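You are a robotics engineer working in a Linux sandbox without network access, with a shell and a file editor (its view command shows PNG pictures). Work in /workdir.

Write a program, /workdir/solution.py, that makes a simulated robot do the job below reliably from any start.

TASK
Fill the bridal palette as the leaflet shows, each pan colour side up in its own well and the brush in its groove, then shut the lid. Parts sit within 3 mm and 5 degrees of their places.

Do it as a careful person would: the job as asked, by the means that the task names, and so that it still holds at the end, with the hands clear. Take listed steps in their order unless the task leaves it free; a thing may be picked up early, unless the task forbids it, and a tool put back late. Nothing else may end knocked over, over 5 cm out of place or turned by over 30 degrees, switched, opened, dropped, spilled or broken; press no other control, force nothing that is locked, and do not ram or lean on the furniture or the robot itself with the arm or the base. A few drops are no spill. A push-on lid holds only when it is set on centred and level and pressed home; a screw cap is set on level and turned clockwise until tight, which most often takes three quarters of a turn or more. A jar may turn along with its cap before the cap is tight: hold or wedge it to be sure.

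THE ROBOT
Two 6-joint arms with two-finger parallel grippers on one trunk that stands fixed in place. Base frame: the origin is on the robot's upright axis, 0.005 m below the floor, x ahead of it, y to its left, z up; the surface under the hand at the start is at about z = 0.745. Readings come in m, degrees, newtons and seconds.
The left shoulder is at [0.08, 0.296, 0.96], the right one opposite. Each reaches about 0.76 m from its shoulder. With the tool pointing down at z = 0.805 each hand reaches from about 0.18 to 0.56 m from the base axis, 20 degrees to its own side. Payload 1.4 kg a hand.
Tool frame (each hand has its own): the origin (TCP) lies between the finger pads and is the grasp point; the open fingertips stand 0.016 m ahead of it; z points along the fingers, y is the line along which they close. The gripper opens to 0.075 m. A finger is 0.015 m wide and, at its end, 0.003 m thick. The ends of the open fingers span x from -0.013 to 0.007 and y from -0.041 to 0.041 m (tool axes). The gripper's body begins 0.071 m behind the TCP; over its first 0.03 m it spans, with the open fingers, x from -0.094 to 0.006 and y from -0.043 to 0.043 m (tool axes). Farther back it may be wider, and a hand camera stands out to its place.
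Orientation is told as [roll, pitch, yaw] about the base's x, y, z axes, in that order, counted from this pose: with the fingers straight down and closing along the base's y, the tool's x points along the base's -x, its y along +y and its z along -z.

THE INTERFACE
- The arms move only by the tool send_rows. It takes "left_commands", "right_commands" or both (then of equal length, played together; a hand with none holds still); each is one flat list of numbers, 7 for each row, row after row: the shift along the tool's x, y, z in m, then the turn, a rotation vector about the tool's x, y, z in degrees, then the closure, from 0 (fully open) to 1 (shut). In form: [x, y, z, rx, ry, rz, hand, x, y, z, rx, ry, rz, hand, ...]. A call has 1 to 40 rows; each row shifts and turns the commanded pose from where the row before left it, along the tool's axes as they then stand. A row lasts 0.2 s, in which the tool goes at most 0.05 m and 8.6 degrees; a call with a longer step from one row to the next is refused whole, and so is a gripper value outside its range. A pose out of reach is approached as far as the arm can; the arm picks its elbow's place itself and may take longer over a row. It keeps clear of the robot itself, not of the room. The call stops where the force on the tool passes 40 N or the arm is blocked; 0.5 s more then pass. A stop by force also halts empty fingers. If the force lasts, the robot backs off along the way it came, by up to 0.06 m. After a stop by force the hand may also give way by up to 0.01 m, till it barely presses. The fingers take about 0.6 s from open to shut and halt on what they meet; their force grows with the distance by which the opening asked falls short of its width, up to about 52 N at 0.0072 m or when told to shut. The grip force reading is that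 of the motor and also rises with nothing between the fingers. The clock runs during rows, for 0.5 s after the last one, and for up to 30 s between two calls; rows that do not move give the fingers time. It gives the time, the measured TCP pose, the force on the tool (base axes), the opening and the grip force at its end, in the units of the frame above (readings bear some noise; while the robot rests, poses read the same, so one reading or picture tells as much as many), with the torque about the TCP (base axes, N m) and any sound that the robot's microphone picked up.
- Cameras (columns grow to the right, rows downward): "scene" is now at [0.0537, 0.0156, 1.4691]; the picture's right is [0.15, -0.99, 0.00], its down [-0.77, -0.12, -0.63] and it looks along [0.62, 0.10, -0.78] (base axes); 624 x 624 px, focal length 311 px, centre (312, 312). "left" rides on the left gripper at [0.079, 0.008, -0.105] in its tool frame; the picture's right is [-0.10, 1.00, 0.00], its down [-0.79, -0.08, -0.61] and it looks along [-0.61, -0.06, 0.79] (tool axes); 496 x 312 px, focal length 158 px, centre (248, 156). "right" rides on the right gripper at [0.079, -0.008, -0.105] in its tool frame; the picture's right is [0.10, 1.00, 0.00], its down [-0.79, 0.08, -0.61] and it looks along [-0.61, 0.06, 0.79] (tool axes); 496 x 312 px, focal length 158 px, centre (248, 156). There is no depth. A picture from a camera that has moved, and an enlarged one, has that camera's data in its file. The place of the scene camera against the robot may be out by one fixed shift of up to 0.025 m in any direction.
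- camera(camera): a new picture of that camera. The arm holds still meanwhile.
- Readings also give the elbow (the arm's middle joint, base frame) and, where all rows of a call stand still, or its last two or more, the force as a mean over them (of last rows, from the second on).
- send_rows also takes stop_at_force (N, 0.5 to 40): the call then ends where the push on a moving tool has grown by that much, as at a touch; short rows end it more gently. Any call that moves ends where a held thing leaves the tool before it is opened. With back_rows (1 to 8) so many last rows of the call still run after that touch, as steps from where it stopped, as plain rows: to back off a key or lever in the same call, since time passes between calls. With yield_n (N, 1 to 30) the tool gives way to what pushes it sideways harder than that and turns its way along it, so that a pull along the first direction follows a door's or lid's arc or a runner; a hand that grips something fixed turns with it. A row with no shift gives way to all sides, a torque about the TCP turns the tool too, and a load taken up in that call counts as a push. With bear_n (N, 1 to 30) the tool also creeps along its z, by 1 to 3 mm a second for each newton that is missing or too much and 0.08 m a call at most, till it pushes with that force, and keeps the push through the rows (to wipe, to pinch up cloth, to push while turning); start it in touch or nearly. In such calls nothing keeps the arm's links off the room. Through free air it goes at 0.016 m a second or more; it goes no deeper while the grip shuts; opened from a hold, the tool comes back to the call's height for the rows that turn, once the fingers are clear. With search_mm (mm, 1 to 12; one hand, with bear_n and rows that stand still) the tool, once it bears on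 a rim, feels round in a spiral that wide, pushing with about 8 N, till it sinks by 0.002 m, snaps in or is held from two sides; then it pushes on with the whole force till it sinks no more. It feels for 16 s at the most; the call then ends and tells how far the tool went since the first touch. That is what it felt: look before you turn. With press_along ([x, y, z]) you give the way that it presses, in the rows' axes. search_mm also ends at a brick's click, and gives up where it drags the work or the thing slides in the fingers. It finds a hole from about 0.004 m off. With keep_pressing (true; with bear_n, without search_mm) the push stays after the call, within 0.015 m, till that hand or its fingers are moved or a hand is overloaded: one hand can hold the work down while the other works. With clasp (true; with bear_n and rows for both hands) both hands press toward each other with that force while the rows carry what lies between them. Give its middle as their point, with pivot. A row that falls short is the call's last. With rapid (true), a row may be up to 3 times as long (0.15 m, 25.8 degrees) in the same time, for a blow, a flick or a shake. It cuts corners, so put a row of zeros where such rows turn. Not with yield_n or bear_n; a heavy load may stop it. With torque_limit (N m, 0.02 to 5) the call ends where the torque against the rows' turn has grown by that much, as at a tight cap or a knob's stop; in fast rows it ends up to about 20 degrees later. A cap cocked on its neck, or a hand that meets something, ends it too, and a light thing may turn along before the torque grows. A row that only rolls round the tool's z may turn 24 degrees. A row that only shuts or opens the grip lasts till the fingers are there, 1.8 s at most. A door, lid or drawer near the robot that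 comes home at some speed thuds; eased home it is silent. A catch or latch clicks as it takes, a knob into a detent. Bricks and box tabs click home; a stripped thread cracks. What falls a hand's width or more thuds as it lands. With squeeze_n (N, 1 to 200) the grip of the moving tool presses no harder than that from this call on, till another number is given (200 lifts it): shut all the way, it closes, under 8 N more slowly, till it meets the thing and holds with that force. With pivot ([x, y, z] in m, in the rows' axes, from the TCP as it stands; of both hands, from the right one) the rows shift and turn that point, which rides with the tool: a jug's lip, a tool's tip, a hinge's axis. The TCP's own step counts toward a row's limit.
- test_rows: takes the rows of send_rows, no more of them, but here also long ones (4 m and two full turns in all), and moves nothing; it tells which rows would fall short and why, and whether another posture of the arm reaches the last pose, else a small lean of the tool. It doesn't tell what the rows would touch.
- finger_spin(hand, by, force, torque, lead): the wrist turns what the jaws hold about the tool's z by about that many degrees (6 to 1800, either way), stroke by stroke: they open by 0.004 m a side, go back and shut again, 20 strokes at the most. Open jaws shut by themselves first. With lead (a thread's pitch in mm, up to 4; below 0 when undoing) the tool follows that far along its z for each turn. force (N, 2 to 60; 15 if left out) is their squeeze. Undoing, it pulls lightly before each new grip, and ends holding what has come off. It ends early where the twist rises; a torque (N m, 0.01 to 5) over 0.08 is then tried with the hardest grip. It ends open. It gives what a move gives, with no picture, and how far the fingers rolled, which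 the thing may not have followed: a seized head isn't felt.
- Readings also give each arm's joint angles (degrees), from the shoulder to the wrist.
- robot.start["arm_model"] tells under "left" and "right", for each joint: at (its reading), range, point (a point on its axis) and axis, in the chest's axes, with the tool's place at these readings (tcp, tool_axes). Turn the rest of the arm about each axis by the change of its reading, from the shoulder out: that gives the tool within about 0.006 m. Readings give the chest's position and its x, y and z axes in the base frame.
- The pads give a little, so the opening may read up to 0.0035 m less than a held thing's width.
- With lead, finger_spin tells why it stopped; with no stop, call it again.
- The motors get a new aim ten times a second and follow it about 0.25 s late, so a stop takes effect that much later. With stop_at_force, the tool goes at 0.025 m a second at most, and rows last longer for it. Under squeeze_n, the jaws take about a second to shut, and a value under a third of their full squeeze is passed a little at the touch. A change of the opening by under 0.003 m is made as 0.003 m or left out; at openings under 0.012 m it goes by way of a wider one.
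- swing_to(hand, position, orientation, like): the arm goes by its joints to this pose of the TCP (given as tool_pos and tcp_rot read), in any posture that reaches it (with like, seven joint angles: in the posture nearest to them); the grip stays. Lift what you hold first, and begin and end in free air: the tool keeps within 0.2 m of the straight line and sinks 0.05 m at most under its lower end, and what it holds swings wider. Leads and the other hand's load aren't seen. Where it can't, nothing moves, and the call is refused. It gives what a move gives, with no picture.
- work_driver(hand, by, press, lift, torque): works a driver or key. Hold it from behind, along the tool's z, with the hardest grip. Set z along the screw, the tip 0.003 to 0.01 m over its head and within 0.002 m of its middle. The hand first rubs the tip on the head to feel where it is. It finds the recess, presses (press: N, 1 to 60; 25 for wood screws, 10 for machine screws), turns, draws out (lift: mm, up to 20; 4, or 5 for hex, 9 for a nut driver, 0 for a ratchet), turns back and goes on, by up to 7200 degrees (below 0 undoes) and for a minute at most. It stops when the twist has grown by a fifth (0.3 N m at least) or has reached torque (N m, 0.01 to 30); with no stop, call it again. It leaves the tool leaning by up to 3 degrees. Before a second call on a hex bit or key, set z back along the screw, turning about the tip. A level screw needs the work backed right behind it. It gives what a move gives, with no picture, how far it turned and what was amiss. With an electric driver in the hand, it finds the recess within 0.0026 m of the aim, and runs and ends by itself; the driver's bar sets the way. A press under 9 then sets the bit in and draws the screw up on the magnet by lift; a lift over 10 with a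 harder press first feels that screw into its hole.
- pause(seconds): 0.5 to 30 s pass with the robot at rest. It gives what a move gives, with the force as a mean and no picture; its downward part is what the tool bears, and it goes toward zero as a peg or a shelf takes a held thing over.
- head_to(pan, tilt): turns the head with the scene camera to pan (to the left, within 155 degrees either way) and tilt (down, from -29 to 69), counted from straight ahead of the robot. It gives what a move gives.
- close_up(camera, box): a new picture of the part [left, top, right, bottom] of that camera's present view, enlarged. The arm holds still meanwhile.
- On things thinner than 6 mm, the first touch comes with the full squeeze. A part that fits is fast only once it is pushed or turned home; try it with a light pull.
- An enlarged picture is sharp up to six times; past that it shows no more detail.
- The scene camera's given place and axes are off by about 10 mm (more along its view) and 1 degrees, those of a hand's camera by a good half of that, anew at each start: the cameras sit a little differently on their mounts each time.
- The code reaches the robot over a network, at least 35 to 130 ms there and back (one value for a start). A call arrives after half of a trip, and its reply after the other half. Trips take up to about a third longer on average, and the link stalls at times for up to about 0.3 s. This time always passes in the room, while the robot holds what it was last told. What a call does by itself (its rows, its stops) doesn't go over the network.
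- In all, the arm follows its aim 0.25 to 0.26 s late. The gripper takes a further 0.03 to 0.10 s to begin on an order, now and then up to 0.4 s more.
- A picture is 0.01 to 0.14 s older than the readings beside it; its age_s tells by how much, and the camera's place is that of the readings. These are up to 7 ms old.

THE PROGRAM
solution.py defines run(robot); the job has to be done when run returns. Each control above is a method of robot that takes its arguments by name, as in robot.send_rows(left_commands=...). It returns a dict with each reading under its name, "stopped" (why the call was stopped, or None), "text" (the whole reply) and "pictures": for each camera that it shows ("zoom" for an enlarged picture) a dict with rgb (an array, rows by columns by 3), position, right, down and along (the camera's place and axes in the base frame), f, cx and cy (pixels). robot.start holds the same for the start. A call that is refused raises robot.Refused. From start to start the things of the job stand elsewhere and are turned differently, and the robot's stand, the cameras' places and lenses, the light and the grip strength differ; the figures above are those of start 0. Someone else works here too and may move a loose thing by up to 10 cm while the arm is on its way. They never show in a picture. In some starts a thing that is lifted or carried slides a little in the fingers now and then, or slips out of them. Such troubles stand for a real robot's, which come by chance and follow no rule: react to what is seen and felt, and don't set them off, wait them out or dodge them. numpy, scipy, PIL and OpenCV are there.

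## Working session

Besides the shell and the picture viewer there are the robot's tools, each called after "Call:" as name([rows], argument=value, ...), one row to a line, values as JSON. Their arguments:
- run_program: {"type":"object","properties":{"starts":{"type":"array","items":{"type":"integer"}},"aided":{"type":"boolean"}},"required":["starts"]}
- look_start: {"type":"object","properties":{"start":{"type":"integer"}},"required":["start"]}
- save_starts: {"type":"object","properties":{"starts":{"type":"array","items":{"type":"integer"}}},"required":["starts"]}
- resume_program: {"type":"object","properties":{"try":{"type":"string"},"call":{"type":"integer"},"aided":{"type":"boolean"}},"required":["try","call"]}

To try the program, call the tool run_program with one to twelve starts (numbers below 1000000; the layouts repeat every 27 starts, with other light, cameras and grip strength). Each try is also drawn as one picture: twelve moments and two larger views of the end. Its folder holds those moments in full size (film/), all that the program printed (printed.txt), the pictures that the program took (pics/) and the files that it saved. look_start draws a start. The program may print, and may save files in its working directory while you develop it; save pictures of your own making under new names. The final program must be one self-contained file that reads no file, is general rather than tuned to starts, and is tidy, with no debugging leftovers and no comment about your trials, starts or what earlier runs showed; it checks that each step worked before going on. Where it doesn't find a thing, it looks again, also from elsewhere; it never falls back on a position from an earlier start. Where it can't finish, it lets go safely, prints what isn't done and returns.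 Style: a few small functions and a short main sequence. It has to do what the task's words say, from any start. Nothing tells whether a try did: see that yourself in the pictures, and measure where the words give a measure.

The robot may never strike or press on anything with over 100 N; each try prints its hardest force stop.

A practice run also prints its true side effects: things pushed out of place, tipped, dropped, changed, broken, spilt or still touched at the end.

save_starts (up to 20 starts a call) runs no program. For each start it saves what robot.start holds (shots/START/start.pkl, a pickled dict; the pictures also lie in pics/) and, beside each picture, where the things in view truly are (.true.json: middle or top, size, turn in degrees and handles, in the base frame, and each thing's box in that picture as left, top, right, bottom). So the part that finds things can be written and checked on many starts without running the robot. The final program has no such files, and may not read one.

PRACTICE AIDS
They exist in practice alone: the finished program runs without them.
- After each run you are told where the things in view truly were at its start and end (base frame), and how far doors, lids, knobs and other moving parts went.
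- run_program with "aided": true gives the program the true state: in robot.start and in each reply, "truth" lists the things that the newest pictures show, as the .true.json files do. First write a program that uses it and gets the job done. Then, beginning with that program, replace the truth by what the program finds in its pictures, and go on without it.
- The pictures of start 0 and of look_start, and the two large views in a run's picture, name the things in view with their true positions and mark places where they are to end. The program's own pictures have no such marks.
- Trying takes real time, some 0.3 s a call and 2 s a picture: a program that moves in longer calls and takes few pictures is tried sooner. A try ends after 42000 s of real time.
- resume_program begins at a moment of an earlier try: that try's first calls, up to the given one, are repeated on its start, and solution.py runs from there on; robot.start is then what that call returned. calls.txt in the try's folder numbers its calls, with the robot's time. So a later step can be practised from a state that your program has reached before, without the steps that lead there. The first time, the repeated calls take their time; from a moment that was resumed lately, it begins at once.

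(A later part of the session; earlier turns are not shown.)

```bash
cd /workdir && cat dev/g_parts.py dev/i_main.py
```

```text
# ---------------------------------------------------------------- handling the parts

def sight_palette(scene, hand, points, span):
    """Corrects the hand's pose by how its camera sees the palette, which may be off by the span."""
    view = hand.look(points)
    if hand.holding:
        view.cover(carry(hand.place @ hand.holding[1], body(hand.holding[0], 2 * MM)))
    model = palette_model(scene.filled)
    guess = seek(view, model, scene.palette, span, np.linspace(-span, span, 5))
    seen, quality = fit(view, model, guess, (0.03, 0.1), (20, 14, 10, 7, 5, 3, 3, 3)[0 if span > 0.01 else 2:])
    if quality < (0.62 if span > 0.01 else 0.52) * (1 - 0.04 * len(scene.filled)):
        raise Trouble("the palette is not where it was")
    hand.correct(scene.palette @ inv(seen) @ hand.place)


def visit_palette(scene, hand, lookout):
    """Takes a hand to a pose over the palette and corrects it there."""
    travel(scene, hand, lookout)
    span = 30 * MM if hand.corrections else 45 * MM
    sight_palette(scene, hand, carry(scene.palette, base_body(span)), span)
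    hand.remember()


def sight_part(hand, name, guess, span):
    """The pose at which a hand's camera sees a part, which may be off by the span. Edge on, it tells nothing."""
    eye = carry(inv(guess), (hand.place @ hand.mount)[:3, 3])
    if name != "brush" and eye[2] < 0.15 * norm(eye) and span < 0.01:
        return guess
    view = hand.look(carry(guess, body(name, span + 3 * MM)))
    model = part_model(name)
    starts = [guess] if name == "brush" else tilted(guess, (22 if span > 0.01 else 10) * DEG)
    starts = [guess] + [seek(view, model, start, span, np.linspace(-span, span, 5)) for start in starts]
    fits = [fit(view, model, start, (span, 0.2), (16, 12, 8, 5, 3, 3, 3)) for start in starts]
    shifts = [norm((place - guess)[:3, 3]) / span for place, _ in fits]
    best = np.argmax([quality - 0.2 * norm(spin_vector(inv(guess) @ place)) - 0.1 * shift
                      for (place, quality), shift in zip(fits, shifts)])
    seen, quality = fits[best]
    if quality < 0.5 or shifts[best] > 2.2:
        raise Trouble(f"the {name} is not where it was")
    if name == "brush":
        across = np.cross(guess[:3, 2], seen[:3, 0])
        across /= norm(across)
        seen[:3, 1:3] = np.c_[across, np.cross(seen[:3, 0], across)]
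    return seen


def close_in(hand, name, part, span):
    """Corrects the hand's pose by a lying part, and returns the part's pose as that hand's camera sees it."""
    seen = sight_part(hand, name, part, span)
    shift = pose((part - seen)[:3, 3])
    hand.correct(shift @ hand.place)
    return shift @ seen


def check_hold(hand):
    """Measures anew how the part sits between the fingers."""
    name, held = hand.holding
    if not hand.still_holds():
        raise Trouble(f"the {name} is not in the fingers")
    for span in (6 * MM, 18 * MM):
        with suppress(Trouble):
            hand.holding = name, inv(hand.place) @ sight_part(hand, name, hand.place @ held, span)
            return
    raise Trouble(f"the {name} sits badly in the fingers")


def reach_round(hand, name, part, grip):
    """Lowers the open fingers round a part, lifting them again if they don't get there. Returns the part's pose."""
    for height in (12, 0, 0, 12, 0, 0):
        hand.settle(raised(part @ grip, height * MM))
        part = close_in(hand, name, part, 5 * MM)
        error = (inv(part) @ hand.place - grip)[:3, 3] / MM
        if norm(error[:2]) < 3 and -2 < error[2] < 1.5:
            break
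    if norm(error[:2]) > 6 or error[2] > 5:
        raise Trouble(f"the fingers do not get round the {name}")
    return part


def pick(scene, hands, name, relay_cost):
    if name not in scene.parts:
        raise Trouble(f"the {name} is not to be seen")
    part, relief = scene.parts.pop(name), scene.relief(name)
    cost, hand, grip, opening = best_grip(scene, hands, name, part, relief, relay_cost)
    if cost > 90:
        raise Trouble(f"the {name} is out of reach")
    hand.spread(WIDEST)
    travel(scene, hand, hand.over(part @ grip, 70 * MM))
    part = close_in(hand, name, part, 30 * MM if hand.corrections else 45 * MM)
    _, _, grip, opening = best_grip(scene, [hand], name, part, relief, relay_cost)
    hand.spread(opening)
    hand.go(hand.over(part @ grip, 60 * MM), raised(part @ grip, 28 * MM))
    part = reach_round(hand, name, close_in(hand, name, part, 9 * MM), grip)
    hand.work_fingers(0, squeeze_n=20)
    hand.holding = name, inv(hand.place) @ part
    hand.go(raised(hand.place, 25 * MM), stride=0.01)
    check_hold(hand)
    return hand


def let_go(hand, room):
    hand.holding = None
    hand.work_fingers(hand.opening + room)
    hand.go(raised(hand.place, 15 * MM), hand.over(hand.place, 50 * MM), stride=0.012)


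def put_down(scene, hands, hand):
    target = relay_pose(scene, hands, hand)
    travel(scene, hand, raised(target, 22 * MM))
    hand.touch_down(raised(target, 4 * MM), 24 * MM)
    let_go(hand, ROOMS[1])


def hover(scene, hand, place, near, within):
    """Brings the held part to that pose over the palette, as the hand's camera sees the points near it."""
    for _ in range(5):
        hand.settle(place @ inv(hand.holding[1]))
        sight_palette(scene, hand, near, 5 * MM)
        error = (hand.place @ hand.holding[1] - place)[:3, 3]
        if norm(error[:2]) < within and abs(error[2]) < 3 * MM:
            return


def nest(scene, hand, goal, near):
    """Dips one corner of a square pan into its well, slides it against the walls and sinks the pan level."""
    name, held = hand.holding
    bottom = pose(-UP * PART_HEIGHT)

    def tipped(corner, angle, shift, height):
        return goal @ bottom @ pose((corner * shift + UP * height) * MM, spin(np.cross(UP, corner) * angle * DEG)) @ inv(bottom)

    corners = lattice((-1, 1), (-1, 1), (0,))
    costs = laying_cost(hand, scene.relief(name), name, np.array([tipped(corner, 7, -3, 4) for corner in corners]) @ inv(held))
    for corner in corners[np.argsort(costs)[[0, 1, 0]]]:
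        hover(scene, hand, tipped(corner, 7, -3, 13), near, 1.8 * MM)
        for stages in ([(7, -3, 3.5), (7, 5, 2.5)], [(3, 4, -1), (0, 2, -2)]):
            hand.go(*[tipped(corner, *stage) @ inv(hand.holding[1]) for stage in stages], stride=0.003)
            AFTER(scene, hand, near)
        check_hold(hand)
        sight_palette(scene, hand, near, 8 * MM)
        error = (inv(goal) @ hand.place @ hand.holding[1])[:3, 3]
        if error[2] < 4 * MM and norm(error[:2]) < 3.5 * MM:
            return
        hand.go(raised(hand.place, 5 * MM), stride=0.005)


def lay_in(scene, hand, goal):
    name = hand.holding[0]
    visit_palette(scene, hand, hand.over(goal @ inv(hand.holding[1]), 45 * MM))
    near = carry(scene.palette, base_body()) if name == "brush" else carry(goal, circle(65 * MM)[0])
    hand.go(raised(goal @ inv(hand.holding[1]), 22 * MM), stride=0.01)
    check_hold(hand)
    sight_palette(scene, hand, near, 8 * MM)
    if name in SQUARES:
        nest(scene, hand, goal, near)
    else:
        hover(scene, hand, raised(goal, WELL_DEPTH + 2 * MM), near, 1.3 * MM)
        hand.go(raised(goal @ inv(hand.holding[1]), 3 * MM), stride=0.005)
        AFTER(scene, hand, near)
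    let_go(hand, RELEASE)


def place_part(scene, hands, name, attempt):
    """Takes a part, unless a hand has one already, and lays it in, or else where it can be taken better."""
    holder = next((hand for hand in hands if hand.holding), None)
    hand = holder or pick(scene, hands, name, RELAY_COST * attempt)
    name, held = hand.holding
    goals = scene.palette @ seat(name) @ symmetries(name)
    costs = laying_cost(hand, scene.relief(name), name, goals @ inv(held))
    too_deep = name in SQUARES and inv(held)[2, 3] < -9 * MM and attempt % 4 != 0
    if costs.min() > RELAY_COST * attempt + 1.5 or too_deep or (holder and attempt % 3 == 0):
        put_down(scene, hands, hand)
    else:
        lay_in(scene, hand, goals[np.argmin(costs)])

# ---------------------------------------------------------------- the job

MOST_TRIES = 8


def stand_back(scene, hands):
    """Takes the hands out of the scene camera's sight; one that holds a part stays low."""
    for hand, other in (hands, hands[::-1]):
        hand.recall(other)
        if hand.holding:
            hand.renew_aim()
            travel(scene, hand, hand_pose((0.27, 0.42 * SIDES[hand.side], scene.table + 45 * MM), 0, 0))
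        if not hand.still_holds():
            hand.park()


def look_elsewhere(scene, hands, attempt):
    """Surveys the table with the head turned another way, and with each hand's camera over its half."""
    views = []
    for hand in hands:
        if not hand.holding:
            side = SIDES[hand.side]
            hand.go(hand_pose((0.38 + 0.06 * (attempt % 2), (0.14 + 0.09 * (attempt % 3)) * side, scene.table + 0.17), 0, 0))
            views.append(hand.look(lattice((0.25, 0.75), (-0.1 * side, 0.55 * side), (scene.table,))))
            hand.park()
    scene.turn_head(10 * (-1) ** attempt, 55 + 4 * (attempt % 3))
    scene.survey(views)


def next_step(scene, hands, tries):
    """Looks at everything anew and does what is due. Tells whether more remains that can be done."""
    stand_back(scene, hands)
    seen = False
    with suppress(Trouble):
        scene.survey()
        seen = True
    if not seen:
        tries["look"] += 1
        look_elsewhere(scene, hands, tries["look"])
    if tries["draw"] < 5 and not any(hand.holding for hand in hands) and not scene.filled:
        way = sliding_way(scene)
        if way is not None:
            tries["draw"] += 1
            draw_palette(scene, hands, way)
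            return True
    name = min([name for name in LEAFLET if name not in scene.filled and name not in SKIP] or ["lid"], key=lambda name: tries[name] // 5)
    tries[name] += 1
    if name == "lid":
        shut_lid(scene, hands, tries[name])
        return False
    if (name not in scene.parts or tries[name] % 4 == 0) and not any(hand.holding for hand in hands):
        look_elsewhere(scene, hands, tries[name])
    place_part(scene, hands, name, tries[name])
    return True


def give_up(scene, hands, reason):
    for hand in hands:
        with suppress(Trouble, scene.robot.Refused):
            if hand.still_holds():
                put_down(scene, hands, hand)
            hand.park()
    undone = [f"the {name} is not laid in" for name in LEAFLET if name not in scene.filled] + ["the lid is not shut"]
    print(f"Not done: {', '.join(undone)}. Last trouble: {reason}.")


def run(robot):
    scene, hands = Scene(robot), [Hand(robot, side) for side in SIDES]
    for hand in hands:
        hand.park()
        hand.sight_fingers()
    tries, reason = Counter(), "a part does not stay in its place"
    while max(tries.values(), default=0) < MOST_TRIES:
        try:
            if not next_step(scene, hands, tries):
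                print("The palette is filled and its lid is shut.")
                return
        except (Trouble, robot.Refused) as trouble:
            note_trouble(trouble)
            reason = str(trouble)
            tries[reason] += 1
    give_up(scene, hands, reason)
```

```bash
cd /workdir && cat dev/e_scene.py dev/h_palette.py
```

```text
# ---------------------------------------------------------------- the table from above

CELL = 2 * MM
MAP_X, MAP_Y = np.arange(0.1, 0.8, CELL), np.arange(-0.62, 0.62, CELL)
MARGINS = (1, 2, 4, 8)                      # in cells: the widenings of the height map that a pose is tried against


def cells(points):
    """The map's column and row for points on the table."""
    return (points[..., 1::-1] - (MAP_Y[0], MAP_X[0])) / CELL


def cell_point(index, height):
    row, column = np.unravel_index(index, (len(MAP_X), len(MAP_Y)))
    return np.array([MAP_X[row], MAP_Y[column], height])


def lookup(layer, points):
    columns, rows = np.moveaxis(np.int32(np.round(cells(points))), -1, 0)
    return layer[np.clip(rows, 0, len(MAP_X) - 1), np.clip(columns, 0, len(MAP_Y) - 1)]


def paint(layer, pixels, value):
    return cv2.fillConvexPoly(layer, cv2.convexHull(np.int32(np.round(pixels))), value)


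def from_above(views, height):
    """The views' colours on the map's cells at that height, and where any of them shows the cell."""
    points = np.stack(np.broadcast_arrays(MAP_X[:, None], MAP_Y, height), axis=-1)
    colours, shown = np.zeros(points.shape, np.float32), np.zeros(points.shape[:2], bool)
    for view in views:
        pixels = view.project(points)
        free = sample(view.free, pixels) > 0.9
        colours[free] = sample(view.rgb, pixels)[free]
        shown |= free
    return colours, shown


def backdrop(colours, shown):
    """The cells that show no table but the leaflet or the room behind it."""
    _, labels, sizes, _ = cv2.connectedComponentsWithStats(np.uint8((likeness(colours, "wood") > 0.5) | ~shown))
    other = np.uint8((labels == 0) | (sizes[labels, cv2.CC_STAT_AREA] < 300))
    labels = cv2.connectedComponents(cv2.morphologyEx(other, cv2.MORPH_OPEN, disc(12)))[1]
    return cv2.dilate(np.uint8(np.isin(labels, labels[-1]) & (labels > 0)), disc(2)) > 0


def matches(layer, shapes, yaws, height, count):
    """The level poses at which a layer best matches the shapes, given as (points, weight) and painted in turn."""
    reach = int(max(norm(points[:, :2], axis=1).max() for points, _ in shapes) / CELL) + 1
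    scores = []
    for yaw in yaws:
        kernel = np.zeros((2 * reach + 1, 2 * reach + 1), np.float32)
        for points, weight in shapes:
            paint(kernel, carry(level((0, 0, 0), yaw), points)[:, 1::-1] / CELL + reach, weight)
        kernel /= np.where(kernel > 0, kernel[kernel > 0].sum(), -kernel[kernel < 0].sum())
        scores.append(cv2.filter2D(np.float32(layer), -1, kernel, borderType=cv2.BORDER_REPLICATE))
    scores, found = np.array(scores), []
    for _ in range(count):
        turn, index = divmod(np.argmax(scores), layer.size)
        found.append((level(cell_point(index, height), yaws[turn]), scores.max()))
        row, column = np.unravel_index(index, layer.shape)
        scores[np.abs(wrap(yaws - yaws[turn])) < np.pi / 2, max(0, row - 12):row + 13, max(0, column - 12):column + 13] = -1
    return found


def tilted(place, angle):
    """The pose itself, and tipped by that angle to six sides."""
    return [place] + [place @ pose(axes=spin(axis * angle)) for axis in circle(1, 6)[0]]


def is_seated(name, inside, slack):
    """Whether a part with this pose in the palette's frame lies at its place."""
    error = inv(seat(name)) @ inside
    if name == "brush":
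        return np.abs(error[:2, 3]).max() < 2 * MM * slack and abs(heading(error)) < 2 * DEG * slack
    turned = name in SQUARES and abs(wrap(heading(error), np.pi / 2)) > 4 * DEG * slack
    return norm(error[:3, 3]) < 2.2 * MM * slack and slope(error) < 5 * DEG * slack and not turned


class Scene:
    """What the scene camera last showed: the palette, the parts, and how high everything else stands."""

    def __init__(self, robot):
        self.robot = robot
        self.camera = Camera(robot, "scene")
        self.eye = camera_pose(self.camera.whole)
        self.table, self.levelled = 0.745, False
        self.palette, self.lid = None, LID_OPEN
        self.parts, self.filled = {}, {}

    def look(self, points):
        return self.camera.view(self.eye, points)

    def turn_head(self, pan, tilt):
        self.robot.head_to(pan=pan, tilt=tilt)
        self.eye, self.levelled = camera_pose(self.robot.camera(camera="scene")["pictures"]["scene"]), False

    def survey(self, other_views=()):
        views = [self.look(lattice((0.2, 0.76), (0.02 * -side, 0.58 * side), (self.table,))) for side in (-1, 1)]
        self.find_palette(views)
        for view in views:
            view.place = self.eye
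        views = [*views, *other_views]
        for view in views:
            view.cover(carry(self.palette @ lid_pose(self.lid), lid_body(4 * MM)))
        self.find_parts(views)
        self.map_ground(views[:2])

    def behind_lid(self, palettes, part):
        """Whether, with the palette at each of these poses, the open lid is over a part or in front of it."""
        sight = np.linspace(part[:3, 3], self.along_sight(self.eye, part, self.table + 0.11)[:3, 3], 3)
        x, y, _ = np.moveaxis(carry(inv(palettes), sight), -1, 0)
        return np.any((np.abs(x) < PALETTE[0] + 20 * MM) & (y > HINGE) & (y < HINGE + 120 * MM), axis=-1)

    def find_palette(self, views):
        colours, shown = from_above(views, self.table + PALETTE[2])
        colours[~shown | (MAP_X < 0.22)[:, None]] = WOOD
        dark = -np.clip(np.maximum(3 * np.ptp(colours, axis=2), colours.max(axis=2)), 0.45, 0.85)
        wells = [(carry(seat(name), body(name, -2 * MM)), -2) for name in list(LEAFLET)[:-1]]
        shapes = [(base_body(14 * MM) - (0, 14 * MM, 0), -1), (base_body(), 1), *wells]
        model = palette_model(self.filled)
        for guess, _ in matches(dark, shapes, np.arange(0, 360, 4) * DEG, self.table + PALETTE[2], 3):
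            view = self.look(carry(guess, base_body(25 * MM)))
            guess = seek(view, model, guess, 10 * MM, (0,) if self.levelled else np.linspace(-0.04, 0.04, 5))
            place, quality = fit(view, model, guess, (0.03, 0.1))
            if quality > 0.45:
                break
        else:
            raise Trouble("the palette is not to be seen")
        for name in LEAFLET:
            slack = 1 if self.filled.pop(name, None) is None else 2
            inside, quality = self.fit_on(view, name, place @ seat(name), 8 * DEG)
            if quality > 0.6 / slack and is_seated(name, inv(place) @ inside, slack):
                self.filled[name] = pose((inv(place) @ inside + seat(name))[:3, 3] / 2)
        if not self.levelled:
            self.eye = level(place[:3, 3], heading(place)) @ inv(place) @ self.eye
            self.table, self.levelled = place[2, 3] - PALETTE[2], True
        self.palette = level(self.along_sight(self.eye, place, self.table + PALETTE[2])[:3, 3], heading(place))

    def find_lid(self):
        """Whether the lid lies flat on the palette; if it does, it tells anew where the palette stands."""
        top = self.palette[2, 3]
        colours, _ = from_above([self.look(carry(self.palette, base_body(0.12)))], top + LID_THICKNESS)
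        yaws = heading(self.palette) + np.arange(-40, 41, 2) * DEG
        red = cv2.morphologyEx(np.float32(likeness(colours, "lid")), cv2.MORPH_CLOSE, disc(5))
        (place, score), = matches(red, [(base_body(14 * MM), -1), (base_body(), 1)], yaws, top, 1)
        tr("NOTE lid score", score, diff(place, self.palette))
        if score > 0.65:
            self.palette = place
        return score > 0.65

    @staticmethod
    def along_sight(eye, place, height):
        """The pose moved along the line of sight to that height."""
        sight = place[:3, 3] - eye[:3, 3]
        return pose(sight * (height - place[2, 3]) / sight[2]) @ place

    def fit_on(self, view, name, guess, tilt):
        """Fits a part that lies about as high as guessed and may be tilted by about that much."""
        starts = [guess] if name == "brush" or not tilt else tilted(guess, tilt)
        fits = [fit(view, part_model(name), start, (4 * MM, 0.2), (8, 5, 3, 3, 3)) for start in starts]
        place, quality = max(fits, key=lambda result: result[1] - 0.1 * slope(result[0]))
        if name == "brush":
            butt, neck = (self.along_sight(view.place, place @ pose((x, 0, 0)), guess[2, 3])[:3, 3] for x in HANDLE[0, [0, -1]])
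            place = level((butt + neck) / 2, np.arctan2(*(neck - butt)[1::-1])) @ pose((-HANDLE[0, [0, -1]].mean(), 0, 0))
        return self.along_sight(view.place, place, guess[2, 3]), quality

    def find_parts(self, views):
        """Gives each part its likeliest place. One that has gone behind the lid likely still lies there."""
        colours, shown = from_above(views, self.table + 16 * MM)
        colours[backdrop(colours, shown)] = WOOD
        found = [(1.9, name, place) for name, place in self.parts.items() if self.behind_lid(self.palette, place)]
        found += [each for name in LEAFLET if name not in self.filled for each in self.sightings(name, views, colours)]
        self.parts = {name: self.palette @ inside for name, inside in self.filled.items()}
        for merit, name, place in sorted(found, key=lambda each: -each[0]):
            if merit > 1.45 and all(norm((place - other)[:2, 3]) > 15 * MM for other in self.parts.values()):
                self.parts.setdefault(name, place)

    def sightings(self, name, views, colours):
        """The places that look most like a part, each with a merit from 0 to 3."""
        yaws = np.arange(0, 180, 4) if name == "brush" else np.arange(0, 90, 10) if name in SQUARES else np.zeros(1)
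        shapes = [(body(name, 7 * MM), -1), (body(name), 1)]
        if name == "brush":
            shapes = [(points * (0.77, 1, 1), weight) for points, weight in shapes]
        layer = likeness(colours, name) * (np.clip((colours.max(axis=2) - 0.6) / 0.2, 0, 1) if name == "cream" else 1)
        for guess, score in matches(layer, shapes, yaws * DEG, self.table + 16 * MM, 3):
            if score > 0.2:
                guess = self.point_brush(guess, colours) if name == "brush" else guess
                view = max(views, key=lambda view: sample(view.free, view.project(carry(guess, body(name)))).sum())
                place, quality = self.fit_on(view, name, guess, 22 * DEG)
                yield 2 * score + quality, name, place

    @staticmethod
    def point_brush(handle, colours):
        """The brush's pose from that of its handle: the dark bristles lie beyond one end of it."""
        ways = [handle @ level((0, 0, 0), yaw) @ pose((15 * MM, 0, 0)) for yaw in (0, np.pi)]
        head = lattice(np.arange(40, 64, 2), (-9, 0, 9), (0,)).reshape(-1, 3, 3) * MM
        blues = [sample(colours, cells(carry(way, head)))[..., 2] + 0.02 for way in ways]
        return ways[np.argmin([np.median(blue[:, 1] / blue[:, ::2].max(axis=1)) for blue in blues])]

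    def map_ground(self, views):
        """Maps the boards, and whatever else is neither bare table, palette nor part."""
        for view in views:
            view.cover(carry(self.palette, base_body(4 * MM)))
            for name, place in self.parts.items():
                view.cover(carry(place, body(name, 4 * MM)))
        colours, shown = from_above(views, self.table + BOARD_HEIGHT)
        light = colours.max(axis=2)
        felt = np.uint8((likeness(colours, "felt") > 0.5) & (light > 0.3))
        boards = np.zeros_like(felt)
        solid = cv2.morphologyEx(felt, cv2.MORPH_OPEN, disc(2))
        joined = solid.copy()
        for name, place in self.parts.items():
            paint(joined, cells(carry(place, body(name, 12 * MM))), 1)
        labels = cv2.connectedComponents(joined)[1] * solid
        for label in np.unique(labels)[1:]:
            paint(boards, np.argwhere(labels == label)[:, ::-1], 1)
        boards = cv2.dilate(boards & (felt | ~shown), disc(2))
        other = np.uint8(shown & (felt == 0) & ((likeness(colours, "wood") < 0.5) | (light < 0.25)))
        other = cv2.morphologyEx(other, cv2.MORPH_OPEN, np.ones((3, 3)))
        self.ground = np.float32(self.table + np.maximum(boards * BOARD_HEIGHT, other * 21 * MM))
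        for name, place in self.parts.items():
            if name not in self.filled:
                under = carry(place, body(name, -4 * MM))
                on_palette = np.all(np.abs(carry(inv(self.palette), place[:3, 3])[:2]) < PALETTE[:2])
                floor = PALETTE[2] if on_palette else BOARD_HEIGHT * min(1, 2 * lookup(boards, under).mean())
                floor = max(floor, half_width(name) * np.sin(slope(place)))
                self.parts[name] = self.along_sight(self.eye, place, self.table + floor + stand(name))

    def relief(self, without=None):
        """Height maps of all things but one, widened by each of MARGINS."""
        hulls = [carry(place, body(name)) for name, place in self.parts.items()
                 if name != without and not (without == "palette" and name in self.filled)]
        if without != "palette":
            lid = self.palette @ lid_pose(self.lid)
            hulls.append(carry(self.palette, base_body()))
            hulls += [carry(lid, (lid_body() - (0, k * LID_LENGTH, 0)) / (1, 20, 1)) for k in range(20)]
        heights = self.ground.copy()
        for hull in hulls:
            heights = np.maximum(heights, paint(np.zeros_like(heights), cells(hull), hull[:, 2].max()))
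        return [cv2.dilate(heights, disc(margin)) for margin in MARGINS]


# ---------------------------------------------------------------- handling the palette

LID_TIPPED = 60 * DEG                       # from here on the lid can be pushed down without shifting the base
ASIDE = 35 * MM                             # how far toward its own side the hand works on the lid


def stance_poses(scene, stances):
    places = np.tile(pose(), (len(stances), 1, 1))
    places[:, :3, :3] = Rotation.from_rotvec(stances[:, 2:] * UP).as_matrix()
    places[:, :2, 3], places[:, 2, 3] = stances[:, :2], scene.palette[2, 3]
    return places


def stance_cost(scene, stances):
    """How unhandy it is to have the palette at each (x, y, yaw), for both arms and for the parts around it."""
    x, y, yaw = stances.T
    hidden = sum(scene.behind_lid(stance_poses(scene, stances), place) for place in scene.parts.values())
    return (((x - 0.365) / 0.04) ** 2 + np.exp((0.33 - x) / 0.015) + (y / 0.09) ** 2
            + np.abs(wrap(yaw + np.pi / 2)) / (10 * DEG) + 3 * hidden)


def sliding_way(scene):
    """Free poses of the palette, one after another, that lead to a handier one; none if it stands well."""
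    relief = scene.relief("palette")
    start = np.array([*scene.palette[:2, 3], heading(scene.palette)])
    outline = np.vstack([rectangle(*PALETTE[:2], 48)[0], base_body()]) * (1, 1.12, 0) + (0, 8 * MM, 0)
    lid = carry(lid_pose(scene.lid), lid_body())

    def spots(stances, points):
        flat = (points[:, 0] + 1j * points[:, 1]) * np.exp(1j * stances[..., 2:])
        return np.stack([flat.real + stances[..., :1], flat.imag + stances[..., 1:2]], axis=-1)

    def blocked(stances, heights=relief[2]):
        return ((lookup(heights, spots(stances, outline)) > scene.table + 2 * MM).sum(axis=-1)
                + (spots(stances, lid)[..., 0] > max(0.6, spots(start, lid)[:, 0].max() + 5 * MM)).sum(axis=-1))

    def between(first, last):
        return first + np.linspace(0, 1, 16)[:, None, None] * (last - first)

    facing = start[2] + wrap(-np.pi / 2 - start[2])
    yaws = np.r_[np.linspace(start[2], facing, 4), facing - 10 * DEG, facing + 10 * DEG]
    stances = lattice(np.arange(0.28, 0.56, 0.01), start[1] + np.arange(-0.18, 0.181, 0.006), yaws)
    stances = stances[blocked(stances) == 0]
    first_legs = stances[np.all(np.diff(blocked(between(start, stances)), axis=0) <= 0, axis=0)]
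    costs = stance_cost(scene, stances) - stance_cost(scene, start[None]) + 0.5 * blocked(stances, relief[-1])
    for goal in stances[np.argsort(costs)][:min(600, np.sum(costs < -2))]:
        halts = first_legs[blocked(between(first_legs, goal)).sum(axis=0) == 0]
        if len(halts):
            lengths = sum(norm((halts - end) * (1, 1, 0.1), axis=1) ** 2 for end in (start, goal))
            grazes = sum(blocked(between(halts, end), relief[-1]).sum(axis=0) for end in (start, goal))
            halt = halts[np.argmin(lengths + 0.0005 * grazes)]
            return stance_poses(scene, np.vstack([between(start, halt), between(halt, goal)[1:]])[:, 0])
    return None


def draw_palette(scene, hands, way):
    """Pinches the palette between two empty wells and slides it as far along the way as that grip allows."""
    relief, choices = scene.relief(), []
    for rank, pair in enumerate((("green", "purple"), ("gold", "brown"), ("cream", "pink"), ("purple", "brown"))):
        first, second = (seat(name)[:3, 3] * (1, 1, 0) for name in pair)
        opening = min(WIDEST, norm(second - first) - 4 * MM)
        for hand, (yaw, lean) in itertools.product(hands, lattice((-90, 90), range(0, 44, 4)) * DEG):
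            middle = level((first + second) / 2, np.arctan2(*(second - first)[1::-1]) + yaw)
            grip = middle @ hand_pose((-5 * MM * np.cos(2 * lean), 0, -WELL_DEPTH), 0, lean)
            strains = np.maximum.accumulate(np.maximum(hand.strain(way @ grip), hand.strain(raised(way @ grip, 25 * MM))))
            count = np.sum(strains < 3)
            if count > 1 and not set(pair) & set(scene.filled):
                cost = crowding(relief, raised(way[0] @ grip, 8 * MM), opening) + strains[count - 1] - 0.4 * count
                choices.append((cost + 2 * lean + 0.4 * rank, hand, way[:count] @ grip, opening))
    if not choices:
        raise Trouble("no hand can draw the palette")
    _, hand, places, opening = min(choices, key=lambda choice: choice[0])
    hand.spread(opening)
    visit_palette(scene, hand, hand.over(places[0], 70 * MM))
    hand.go(raised(places[0], 20 * MM), stride=0.015)
    sight_palette(scene, hand, carry(scene.palette, base_body(8 * MM)), 8 * MM)
    hand.go(raised(places[0], -1 * MM), stride=0.015)
    hand.work_fingers(0, squeeze_n=30)
    lead = np.zeros(3)
    for leg in np.array_split(places, min(len(places), 5)):
        hand.go(*pose(lead) @ leg[::-2][::-1], stride=0.015)
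        lead[:2] = np.clip(lead[:2] + 0.7 * (leg[-1] - hand.place)[:2, 3], -0.015, 0.015)
    let_go(hand, 12 * MM)


def hold_base(scene, hand):
    """Bears from the side, with shut fingers, on a front corner of the palette, where the lid comes last."""
    side = SIDES[hand.side]
    spot = scene.palette @ hand_pose((-85 * MM * side, -37 * MM, 0), (90 - 62 * side) * DEG, 45 * DEG)
    lookout = scene.palette @ hand_pose((-70 * MM * side, -25 * MM, 60 * MM), (90 - 45 * side) * DEG, 20 * DEG)
    hand.spread(WIDEST)
    visit_palette(scene, hand, lookout)
    hand.go(raised(spot, 50 * MM))
    sight_palette(scene, hand, carry(scene.palette, base_body(10 * MM)), 10 * MM)
    hand.spread(0)
    hand.go(raised(spot, 12 * MM), stride=0.008)
    hand.touch_down(raised(spot, 4 * MM), 16 * MM)
    hand.bear(15)
    if hand.load < 7 or norm((hand.place - spot)[:3, 3]) > 12 * MM:
        raise Trouble("the palette is not held down")


def on_lid(scene, hand, angle, radius, aside=0.0, beyond=0.0):
    """The hand as upright as it can be on the lid's back, with the fingertips that much beyond where they touch."""
    point = carry(scene.palette @ lid_pose(angle), (-aside * SIDES[hand.side], -radius, LID_THICKNESS))
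    yaw = np.arctan2(*(point - arm_root(hand.side))[1::-1])
    leans = np.arange(11, 55) * DEG
    places = np.array([hand_pose(point, yaw, lean) @ pose((0, 0, beyond)) for lean in leans])
    return places[np.argmin(hand.strain(places) + 4 * leans)]


def tip_lid(scene, holder, closer, lead):
    """One hand holds the base while the other reaches behind the lid and tips it over, leading it by that much."""
    hold_base(scene, holder)
    closer.spread(WIDEST)
    visit_palette(scene, closer, on_lid(scene, closer, 85 * DEG, LID_LENGTH + 20 * MM, ASIDE))
    arc = [on_lid(scene, closer, angle, LID_LENGTH, ASIDE, np.interp(angle, (np.pi / 2, LID_OPEN), (22 * MM, 38 * MM)))
           for angle in np.linspace(LID_OPEN, LID_TIPPED, 10)]
    behind = on_lid(scene, closer, LID_OPEN + 7 * DEG, LID_LENGTH + 18 * MM, ASIDE, 38 * MM)
    closer.spread(0)
    arc = [pose(-share * lead * scene.palette[:3, 1]) @ place for share, place in zip(np.linspace(1, 0.3, 10), arc)]
    closer.go(behind @ pose((0, 0, -75 * MM)), behind, *arc, stride=0.015)
    LOGLID(scene, [holder, closer])
    holder.bear(0)
    outward = pose(-0.08 * SIDES[holder.side] * scene.palette[:3, 0])
    holder.go(holder.place @ pose((0, 0, -15 * MM)), raised(outward @ holder.place, 40 * MM), stride=0.015)
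    holder.park()


def lower_lid(scene, hand):
    arc = [on_lid(scene, hand, angle, 112 * MM, ASIDE) for angle in np.linspace(LID_TIPPED, 4 * DEG, 9)]
    for _ in range(2):
        with suppress(Trouble):
            hand.go(raised(arc[0], 50 * MM))
            hand.go(*arc, stride=0.012)
        hand.park()
        if scene.find_lid():
            return
    raise Trouble("the lid is still open")


def press_lid(scene, hand):
    """Presses on the lid's front edge, harder and harder, until the catch clicks."""
    front = on_lid(scene, hand, 2 * DEG, 118 * MM)
    hand.go(hand.over(front, 0.12), raised(front, 25 * MM))
    if hand.touch_down(raised(front, 10 * MM), 24 * MM):
        for force in (12, 20, 28, 35):
            if "click" not in hand.heard:
                hand.bear(force)
                LOGLID(scene, [hand, hand])
        hand.bear(0)


def shut_lid(scene, hands, attempt):
    holder, closer = hands if (scene.palette[1, 3] < 0) == (attempt % 4 != 3) else hands[::-1]
    closer.heard = ""
    tip_lid(scene, holder, closer, min(attempt + 1, 5) * 10 * MM)
    lower_lid(scene, closer)
    for _ in range(4):
        with suppress(Trouble):
            press_lid(scene, closer)
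        closer.park()
        if scene.find_lid() and "click" in closer.heard:
            return
    raise Trouble("the lid's catch does not take")
```

```bash
cd /workdir && cat dev/z_debug.py dev/util.py ed.py sm.py t.sh; cat tmp/hb.py
```

```text
# ======== dev only
ROUNDS=20
import os,traceback
_T=[]; _REC=[]; _ST={'n':0,'truth':None}; _OUT=globals().get('_OUT','.')
def tr(*a): _T.append(f"[{len(_REC)}] "+' '.join(f'{x:.2f}' if isinstance(x,(float,np.floating)) else str(x) for x in a))
def note_trouble(t): tr('TROUBLE',t)
def _img(im,tag):
    _ST['n']+=1; cv2.imwrite(f"{_OUT}/d{len(_REC):03d}_{tag}.jpg",im,[1,85])
class _Rec:
    def __init__(s,r): s.r=r; s.start=r.start; s.Refused=r.Refused
    def __getattr__(s,k):
        def f(**a):
            r=getattr(s.r,k)(**a); q=dict(r); q['pictures']={n:{**p,'rgb':cv2.imencode('.png',np.asarray(p['rgb']))[1]} for n,p in (r.get('pictures') or {}).items()}
            _REC.append((k,a,q))
            for x in r:
                if (x in('stopped','heard') or 'out of reach' in x) and r[x]: tr('NOTE',str(r[x])[:110])
            return r
        return f
_fit=fit; _F=[]
def fit(v,m,*a):
    r=_fit(v,m,*a); _F.append((r[1],v,m,r[0])); return r
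_DS=[]; _lk=Hand.look
def _look(h,p): _ST['view']=_lk(h,p); return _ST['view']
Hand.look=_look
def _ds(kind,hand,**k): v=_ST['view']; _DS.append(dict(kind=kind,i=len(_REC),eye=v.place,free=np.packbits(v.free>0),gains=hand.camera.gains,side=hand.side,**k))
def _wrap(name,after=None,before=None):
    f=globals()[name]
    def g(*a,**k):
        if before: before(*a)
        r=None
        try: r=f(*a,**k); return r
        finally:
            if after: after(r,*a)
    globals()[name]=g
def _best(tag):
    if not _F: return 0
    q,v,m,X=max(_F,key=lambda x:x[0]); _img(overlay(v,m,X,f'{tag} {q:.2f}'),tag); _F.clear(); return q
def _rel(scene,hand):
    if not hand.holding: return ''
    n,h=hand.holding; e=inv(scene.palette@seat(n))@hand.place@h
    return f"seat {(e[:3,3]*1000).round(1)} tilt {slope(e)/DEG:.1f} yaw {wrap(heading(e),np.pi/2)/DEG:.1f} {_truth(n).replace(n,'')}"
def _b(scene,hand,*a): _F.clear(); _ST['p']=hand.place; _ST['scene']=scene
_wrap('sight_palette',lambda r,scene,hand,p,s:tr('   pal q',_best('pal'),'corr',diff(hand.place,_ST['p']).round(1),_rel(scene,hand)),_b)
_wrap('sight_part',lambda r,hand,n,g,s:tr('   part q',_best(n),'corr',None if r is None else diff(r,g).round(1),None if r is None else f'tilt {slope(r)/DEG:.1f} tip {(hand.place-r)[:3,3]*1000}'),lambda *a:_F.clear())
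_wrap('check_hold',lambda r,hand:tr('   hold',hand.opening*1000,hand.holding and hand.holding[1][:3,3]*1000,_rel(_ST['scene'],hand)))
_wrap('sight_palette',lambda r,scene,hand,p,s:_ds('pal',hand,guess=scene.palette,span=s,filled=dict(scene.filled)))
_wrap('sight_part',lambda r,hand,n,g,s:_ds(n,hand,guess=g,span=s,held=bool(hand.holding)))
def _hp(p): return f"{p[:3,3].round(3).tolist()} yaw {heading(p)/DEG:.0f} lean {180-slope(p)/DEG:.0f}"
_wrap('travel',None,lambda scene,hand,t:tr('  travel',hand.side,_hp(t),'strain',hand.strain(t)))
_wrap('place_part',None,lambda s,h,n,c:tr('PART',n))
_wrap('shut_lid',None,lambda *a:tr('LID'))
_wrap('look_elsewhere',None,lambda *a:tr('NOTE elsewhere'))
_wrap('put_down',None,lambda *a:tr(' put_down'))
_wrap('lay_in',None,lambda *a:tr(' lay_in'))
_wrap('draw_palette',None,lambda s,h,w:tr('DRAW to',w[-1][:2,3].round(3).tolist(),heading(w[-1])/DEG,'via',w[15][:2,3].round(3).tolist(),heading(w[15])/DEG))
_mg=Scene.map_ground
def _map(s,views):
    raw=[View({'rgb':v.rgb*255,'f':v.focus,'cx':v.centre[0]+.5,'cy':v.centre[1]+.5},v.place) for v in views]
    _mg(s,views); _ST['scene']=s; _F.clear(); _img(mapim(s,raw),'map')
    tr('survey pal',s.palette[:3,3].round(3).tolist(),heading(s.palette)/DEG,'missing',[k for k in LEAFLET if k not in s.parts],'filled',len(s.filled),[(k,((p-seat(k))[:2,3]*1000).round(1).tolist(),round(slope(p)/DEG)) for k,p in list(s.filled.items())[-1:]],_ST.get('last') and _truth(_ST['last']))
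Scene.map_ground=_map
_sf=Hand.sight_fingers
def _sight(h): m=h.mount.copy(); _sf(h); tr('mount',h.side,(h.mount-m)[:3,3]*1000)
Hand.sight_fingers=_sight
_rng=np.random.default_rng(3)
def DROP(): d=_rng.random()<.5; tr('   touch',d); return d
def JITTER(): return pose((*_rng.uniform(-2.5,2.5,2)*MM,0))
_NAMES='gold orange brown green blue purple pink cream brush'.split()
def _truth(n):
    for k,a,r in _REC[::-1]:
        t=r.get('truth')
        if k=='close_up' and t: break
    else: return ''
    p=[x for x in t if x['name']=='bridal palette']
    if not p: return ''
    P=level(np.array(p[0]['centre'])+UP*.008,p[0]['yaw']*DEG)@pose((*seat(n)[:2,3],0))
    c=[(carry(inv(P),x['centre'])*1000,x['tilt']) for x in t if x['name'].endswith('w brush' if n=='brush' else ' pan')]
    if not c: return ''
    e,tl=min(c,key=lambda x:norm(x[0])); return f'TRUE {n} {e.round(1)} {tl}'
_lg=let_go
def let_go(h,*a): _ST['last']=h.holding and h.holding[0]; b=h.read; _lg(h,*a); tr('   let_go moved',diff(h.read,b).round(1),h.opening*1000,_ST['last'] and _truth(_ST['last']))
SKIP=()
def AFTER(s,h,n):
    with suppress(Trouble): sight_palette(s,h,n,.008)
def LOGLID(s,hs):
    t=s.robot.camera(camera='scene').get('truth',[])
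    tr('lid',[x.get('now') or (x['centre'],x.get('yaw'),x.get('tilt')) for x in t if x['name'] in('palette lid','bridal palette')],*[(carry(inv(s.palette),h.place[:3,3])*1000).round() for h in hs],hs[0].load,hs[1].load,hs[1].heard)
_run=run
def run(robot):
    global _rng; _rng=np.random.default_rng(int(robot.start['left_tool_pos'][0]*1e4))
    try: _run(_Rec(robot))
    except Exception: tr(traceback.format_exc()); print('CRASH')
    open(_OUT+'/trace.txt','w').write('\n'.join(_T)+'\n')
    pickle.dump(_DS,open(_OUT+'/ds.pkl','wb'))
    if _OUT=='.': pickle.dump((robot.start,_REC),open('rec.pkl','wb'))
_se=Hand.settle; _go=Hand.go; _SE=[]
def _settle(h,t):
    log=[]
    def g(*p,**k):
        q0=h.joints; _go(h,*p,**k); q=inverse(h.side,h.as_read(t)); log.append(dict(want=(q-q0)/DEG,short=(q-h.joints)/DEG,trend=h.trend,lead=(inverse(h.side,h.aim)-h.joints)/DEG,err=(h.place-t)[:3,3]*1000,q=h.joints/DEG,i=len(_REC),side=h.side))
    h.go=g
    try: _se(h,t)
    finally: del h.go; _SE.append(log); pickle.dump(_SE,open(_OUT+'/se.pkl','wb'))
Hand.settle=_settle
import pickle,json,glob,sys,time
np.set_printoptions(precision=2,suppress=True,linewidth=200)
def overlay(view,model,place,txt='',scale=1,start=None):
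    im=np.uint8(255*np.clip(view.rgb*(.6+.4*view.free[...,None]),0,1)**.8)[:,:,::-1].copy()
    if scale!=1: im=cv2.resize(im,None,fx=scale,fy=scale,interpolation=cv2.INTER_CUBIC)
    for p,n,tone in edges_in_view(view,model,place):
        px=view.project(p); o=edge_offsets(view,px,n,tone,3)
        for a,d in zip(px,o):
            if np.abs(a).max()<3000: cv2.circle(im,tuple(np.int32(np.round(((a+.5)*scale-.5)*16))),14,(0,255,0) if abs(d)<1 else (0,0,255) if np.isfinite(d) else (255,128,0),-1,cv2.LINE_AA,4)
    cv2.putText(im,txt,(4,14),0,.5,(0,255,255),1); return im
def grid(ims,cols,out='tmp/a.png',W=1500):
    H=max(i.shape[0] for i in ims);w=max(i.shape[1] for i in ims); g=np.zeros((-(-len(ims)//cols)*H,cols*w,3),np.uint8)
    for k,i in enumerate(ims): r,c=divmod(k,cols); g[r*H:r*H+i.shape[0],c*w:c*w+i.shape[1]]=i
    if g.shape[1]>W: g=cv2.resize(g,None,fx=W/g.shape[1],fy=W/g.shape[1],interpolation=cv2.INTER_AREA)
    cv2.imwrite(out,g)
def diff(a,b): return np.r_[(a[:3,3]-b[:3,3])*1000,spin_vector(a@inv(b))/DEG]
def mapim(s,views):
    im=np.uint8(255*np.clip(from_above(views,s.table+.016)[0],0,1))[:,:,::-1].copy()
    for k,p in s.parts.items():
        cv2.polylines(im,[cv2.convexHull(np.int32(np.round(cells(carry(p,body(k))))))],True,(0,255,0))
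        if k=='brush': cv2.circle(im,tuple(np.int32(cells(carry(p,[.07,0,0])))),3,(0,0,255),-1)
    cv2.polylines(im,[cv2.convexHull(np.int32(cells(carry(s.palette,base_body()))))],True,(0,255,0))
    h=cv2.cvtColor(np.uint8(np.clip((s.relief()[0]-s.table)*7000,0,255)),cv2.COLOR_GRAY2BGR)
    im=np.hstack([im[::-1,::-1],h[::-1,::-1]]).copy()
    for k,p in s.parts.items():
        c=cells(p[:3,3]); cv2.putText(im,f'{k[:3]}{slope(p)/DEG:.0f}',(int(2*len(MAP_Y)-c[0]-12),int(len(MAP_X)-c[1])),0,.33,(0,255,255))
    return im
def sub(f,a,b,n=1):
    p=f'/workdir/dev/{f}.py'; s=open(p).read(); assert a in s,(f,a[:60]); open(p,'w').write(s.replace(a,b) if n==0 else s.replace(a,b,n))
def cut(f,a,b,new):
    p=f'/workdir/dev/{f}.py'; s=open(p).read(); i=s.index(a); j=s.index(b,i+1) if b else len(s); open(p,'w').write(s[:i]+new+s[j:])
# short summary of traces (only what is unusual): python3 sm.py runs/011_*
import sys,re
for d in sys.argv[1:]:
    L=open(d+'/trace.txt').read().split('\n'); print('==',d); cur=''; filled=0; n0=0; plain=True; ok=[]
    for l in L:
        l=re.sub(r' +',' ',l); n,_,t=l.partition(' ')
        if t.startswith(('PART','DRAW','LID')): cur=n+' '+t.replace('PART ','').split(' via')[0]; n0=int(n[1:-1]); plain=True
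        elif t.startswith('travel'): w=t.split(); cur+=f' {w[1][0].upper()}{w[8]}'
        elif t.startswith('put_down'): cur+=' DOWN'
        elif t.startswith('NOTE'): cur+=t[4:60].split('[')[0]; plain=False
        elif t.startswith('TROUBLE'): cur+=' !!'+n+t[7:60]; plain=False
        elif t.startswith('survey'):
            m=re.search(r'missing (\[.*?\]) filled (\d)',t); k=int(n[1:-1])-n0; e=re.search(r'TRUE \w+ \[(.*?)\]',t); e=[abs(float(x)) for x in e[1].split()] if e else [0,0,0]
            if plain and int(m[2])==filled+1 and k<60 and max(e)<2 and e[2]<1.5: ok.append(k)
            elif cur or m[1]!='[]': print(cur,'->',m[2],m[1] if m[1]!='[]' else '',t[11:t.index('missing')] if 'DRAW' in cur or not cur else t[t.index('TRUE'):] if 'TRUE' in t and 'DOWN' not in cur else '')
            cur=''; filled=int(m[2])
        elif not l.startswith('[') and l.strip() or 'Traceback' in l: cur+='\n'+l
    print(cur,'| plain:',*ok)
#!/bin/sh
# t.sh run from to : trace lines
awk -F'[][]' -v a=$2 -v b=$3 '$2>=a && $2<=b' runs/$1/trace.txt | sed 's/  */ /g' | cut -c1-${4:-150}
# held part + palette measurement against the truth, in camera-aligned level axes (forward, left, up)
exec(open('dsl.py').read())
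class H:
    holding=None; place=np.eye(4)
    def look(s,p): return s.v
    def correct(s,p): s.c=p
R={}; W=[]; import os; exec(os.environ.get('X',''))
for d in sum((sorted(glob.glob(a)) for a in sys.argv[2:]),[]):
    rec=pickle.load(open(d+'/rec.pkl','rb'))[1]; prev=None
    for e in load([d]):
        a,prev=prev,e
        if not(a and a['kind']!='pal' and a['held'] and e['kind']=='pal' and e['i']==a['i']+1): continue
        if a['kind']!=os.environ.get('N',a['kind']): continue
        n=a['kind']; h=H(); h.v=a['view']; h.mount=h.v.place
        if sys.argv[1]=='u' and n!='brush': h.v.free=cv2.dilate(h.v.free,disc(int(.002*h.v.focus/.14)))
        class S: palette=e['guess']; filled=e['filled']; lid=LID_OPEN
        try: X=sight_part(h,n,a['guess'],a['span']); h.v=e['view']; sight_palette(S,h,None,e['span'])
        except Trouble: print('fail',a['tag']); continue
        P=inv(h.c)@S.palette; M=carry(inv(P)@X,(0,0,0 if n=='brush' else -.006))
        t=rec[e['i']-1][2]['truth']+rec[a['i']-1][2]['truth']; p=[x for x in t if x['name']=='bridal palette'][0]; T=level(np.array(p['centre'])+UP*.008,p['yaw']*DEG)
        E=min((M-carry(inv(T),x['centre']) for x in t),key=norm); f=(M-e['view'].eye(P))*(1,1,0); f/=norm(f); E=np.array([f@E,np.cross(UP,f)@E,E[2]])*1000
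        R.setdefault(n if n in('cream','pink','brush') else 'round',[]).append(E); W.append((norm(E),a['tag'],overlay(a['view'],part_model(n),X,a['tag']+str(E.round(1)))))
for k,v in R.items(): print(k,len(v),'median',np.median(v,0),'mad',1.48*np.median(np.abs(v-np.median(v,0)),0),'n>3',int((norm(np.array(v)[:,:2],axis=1)>3).sum()))
W.sort(key=lambda w:-w[0]); grid([w[2] for w in W if w[0]<20][:6],3)
```

```bash
cd /workdir && cat tmp/ne.py; ls runs | tail -12
```

```text
# nest stages: measured / true
import sys,re
for d in sys.argv[1:]:
    L=[re.sub(r' +',' ',l) for l in open(d+'/trace.txt')]; name=''
    for i,l in enumerate(L):
        if 'PART' in l: name=l.split()[-1]
        if ' hold ' in l and name in('cream','pink') and all('pal q' in L[i-k] for k in(2,3,4)):
            f=lambda l:(lambda m:(','.join(f'{float(x):.0f}' for x in m[0].split())+' / '+','.join(f'{float(x):.0f}' for x in m[-1].split())))(re.findall(r'\[([^]]*)\]',l.split('seat')[1]))
            print(d[5:],l.split()[0],name,' | '.join(f(L[k]) for k in(i-4,i-3,i+1)),'tip',L[i-1].split()[-1 if L[i-1].split()[-1]!=']' else -2])
015_start0
015_start1
015_start22
015_start6
016_start1
016_start6
017_start2
018_start6
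019_start2
019_start3
019_start5
019_start6
```

```bash
cd /workdir && cat dsl.py; for x in "FA=.025;FB=3.5" "FA=.03;FB=2.5"; do echo $x; N=cream X="$x" python3 tmp/hb.py u 'runs/01[5-9]_*' | tail -4; done
```

```text
import glob
for f in sorted(glob.glob('dev/[a-y]_*.py'))+['dev/util.py']: exec(compile(open(f).read(),f,'exec'))
def load(pats,kind=lambda k:True):
    for pat in pats:
      for d in sorted(glob.glob(pat)):
        s,rec=pickle.load(open(d+'/rec.pkl','rb'))
        for e in pickle.load(open(d+'/ds.pkl','rb')):
            if not kind(e['kind']) or 'zoom' not in rec[e['i']-1][2]['pictures']: continue
            p=dict(rec[e['i']-1][2]['pictures']['zoom']); p['rgb']=cv2.imdecode(p['rgb'],1)
            v=View(p,e['eye'],e['gains']); v.free=np.float32(np.unpackbits(e['free'])[:v.free.size].reshape(v.free.shape))
            e['view']=v; e['tag']=d[5:].replace('start','')+':'+str(e['i']); yield e
FA=.025;FB=3.5
FA=.03;FB=2.5Traceback (most recent call last):
  File "/workdir/tmp/hb.py", line 9, in <module>
    rec=pickle.load(open(d+'/rec.pkl','rb'))[1]; prev=None
                    ~~~~^^^^^^^^^^^^^^^^^^^
FileNotFoundError: [Errno 2] No such file or directory: 'runs/017_start2/rec.pkl'
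Traceback (most recent call last):
  File "/workdir/tmp/hb.py", line 9, in <module>
    rec=pickle.load(open(d+'/rec.pkl','rb'))[1]; prev=None
                    ~~~~^^^^^^^^^^^^^^^^^^^
FileNotFoundError: [Errno 2] No such file or directory: 'runs/017_start2/rec.pkl'
```

```bash
cd /workdir && for x in "FA=.025;FB=3.5" "FA=.03;FB=2.5"; do echo $x; N=cream X="$x" python3 tmp/hb.py u 'runs/01[569]_*' | tail -4; done
```

```text
FA=.025;FB=3.5
fail 019_2:314
cream 31 median [-0.18 -0.33 -0.02] mad [0.86 0.77 0.73] n>3 2
FA=.03;FB=2.5
cream 32 median [-0.3  -0.33 -0.1 ] mad [1.01 0.92 0.68] n>3 3
```

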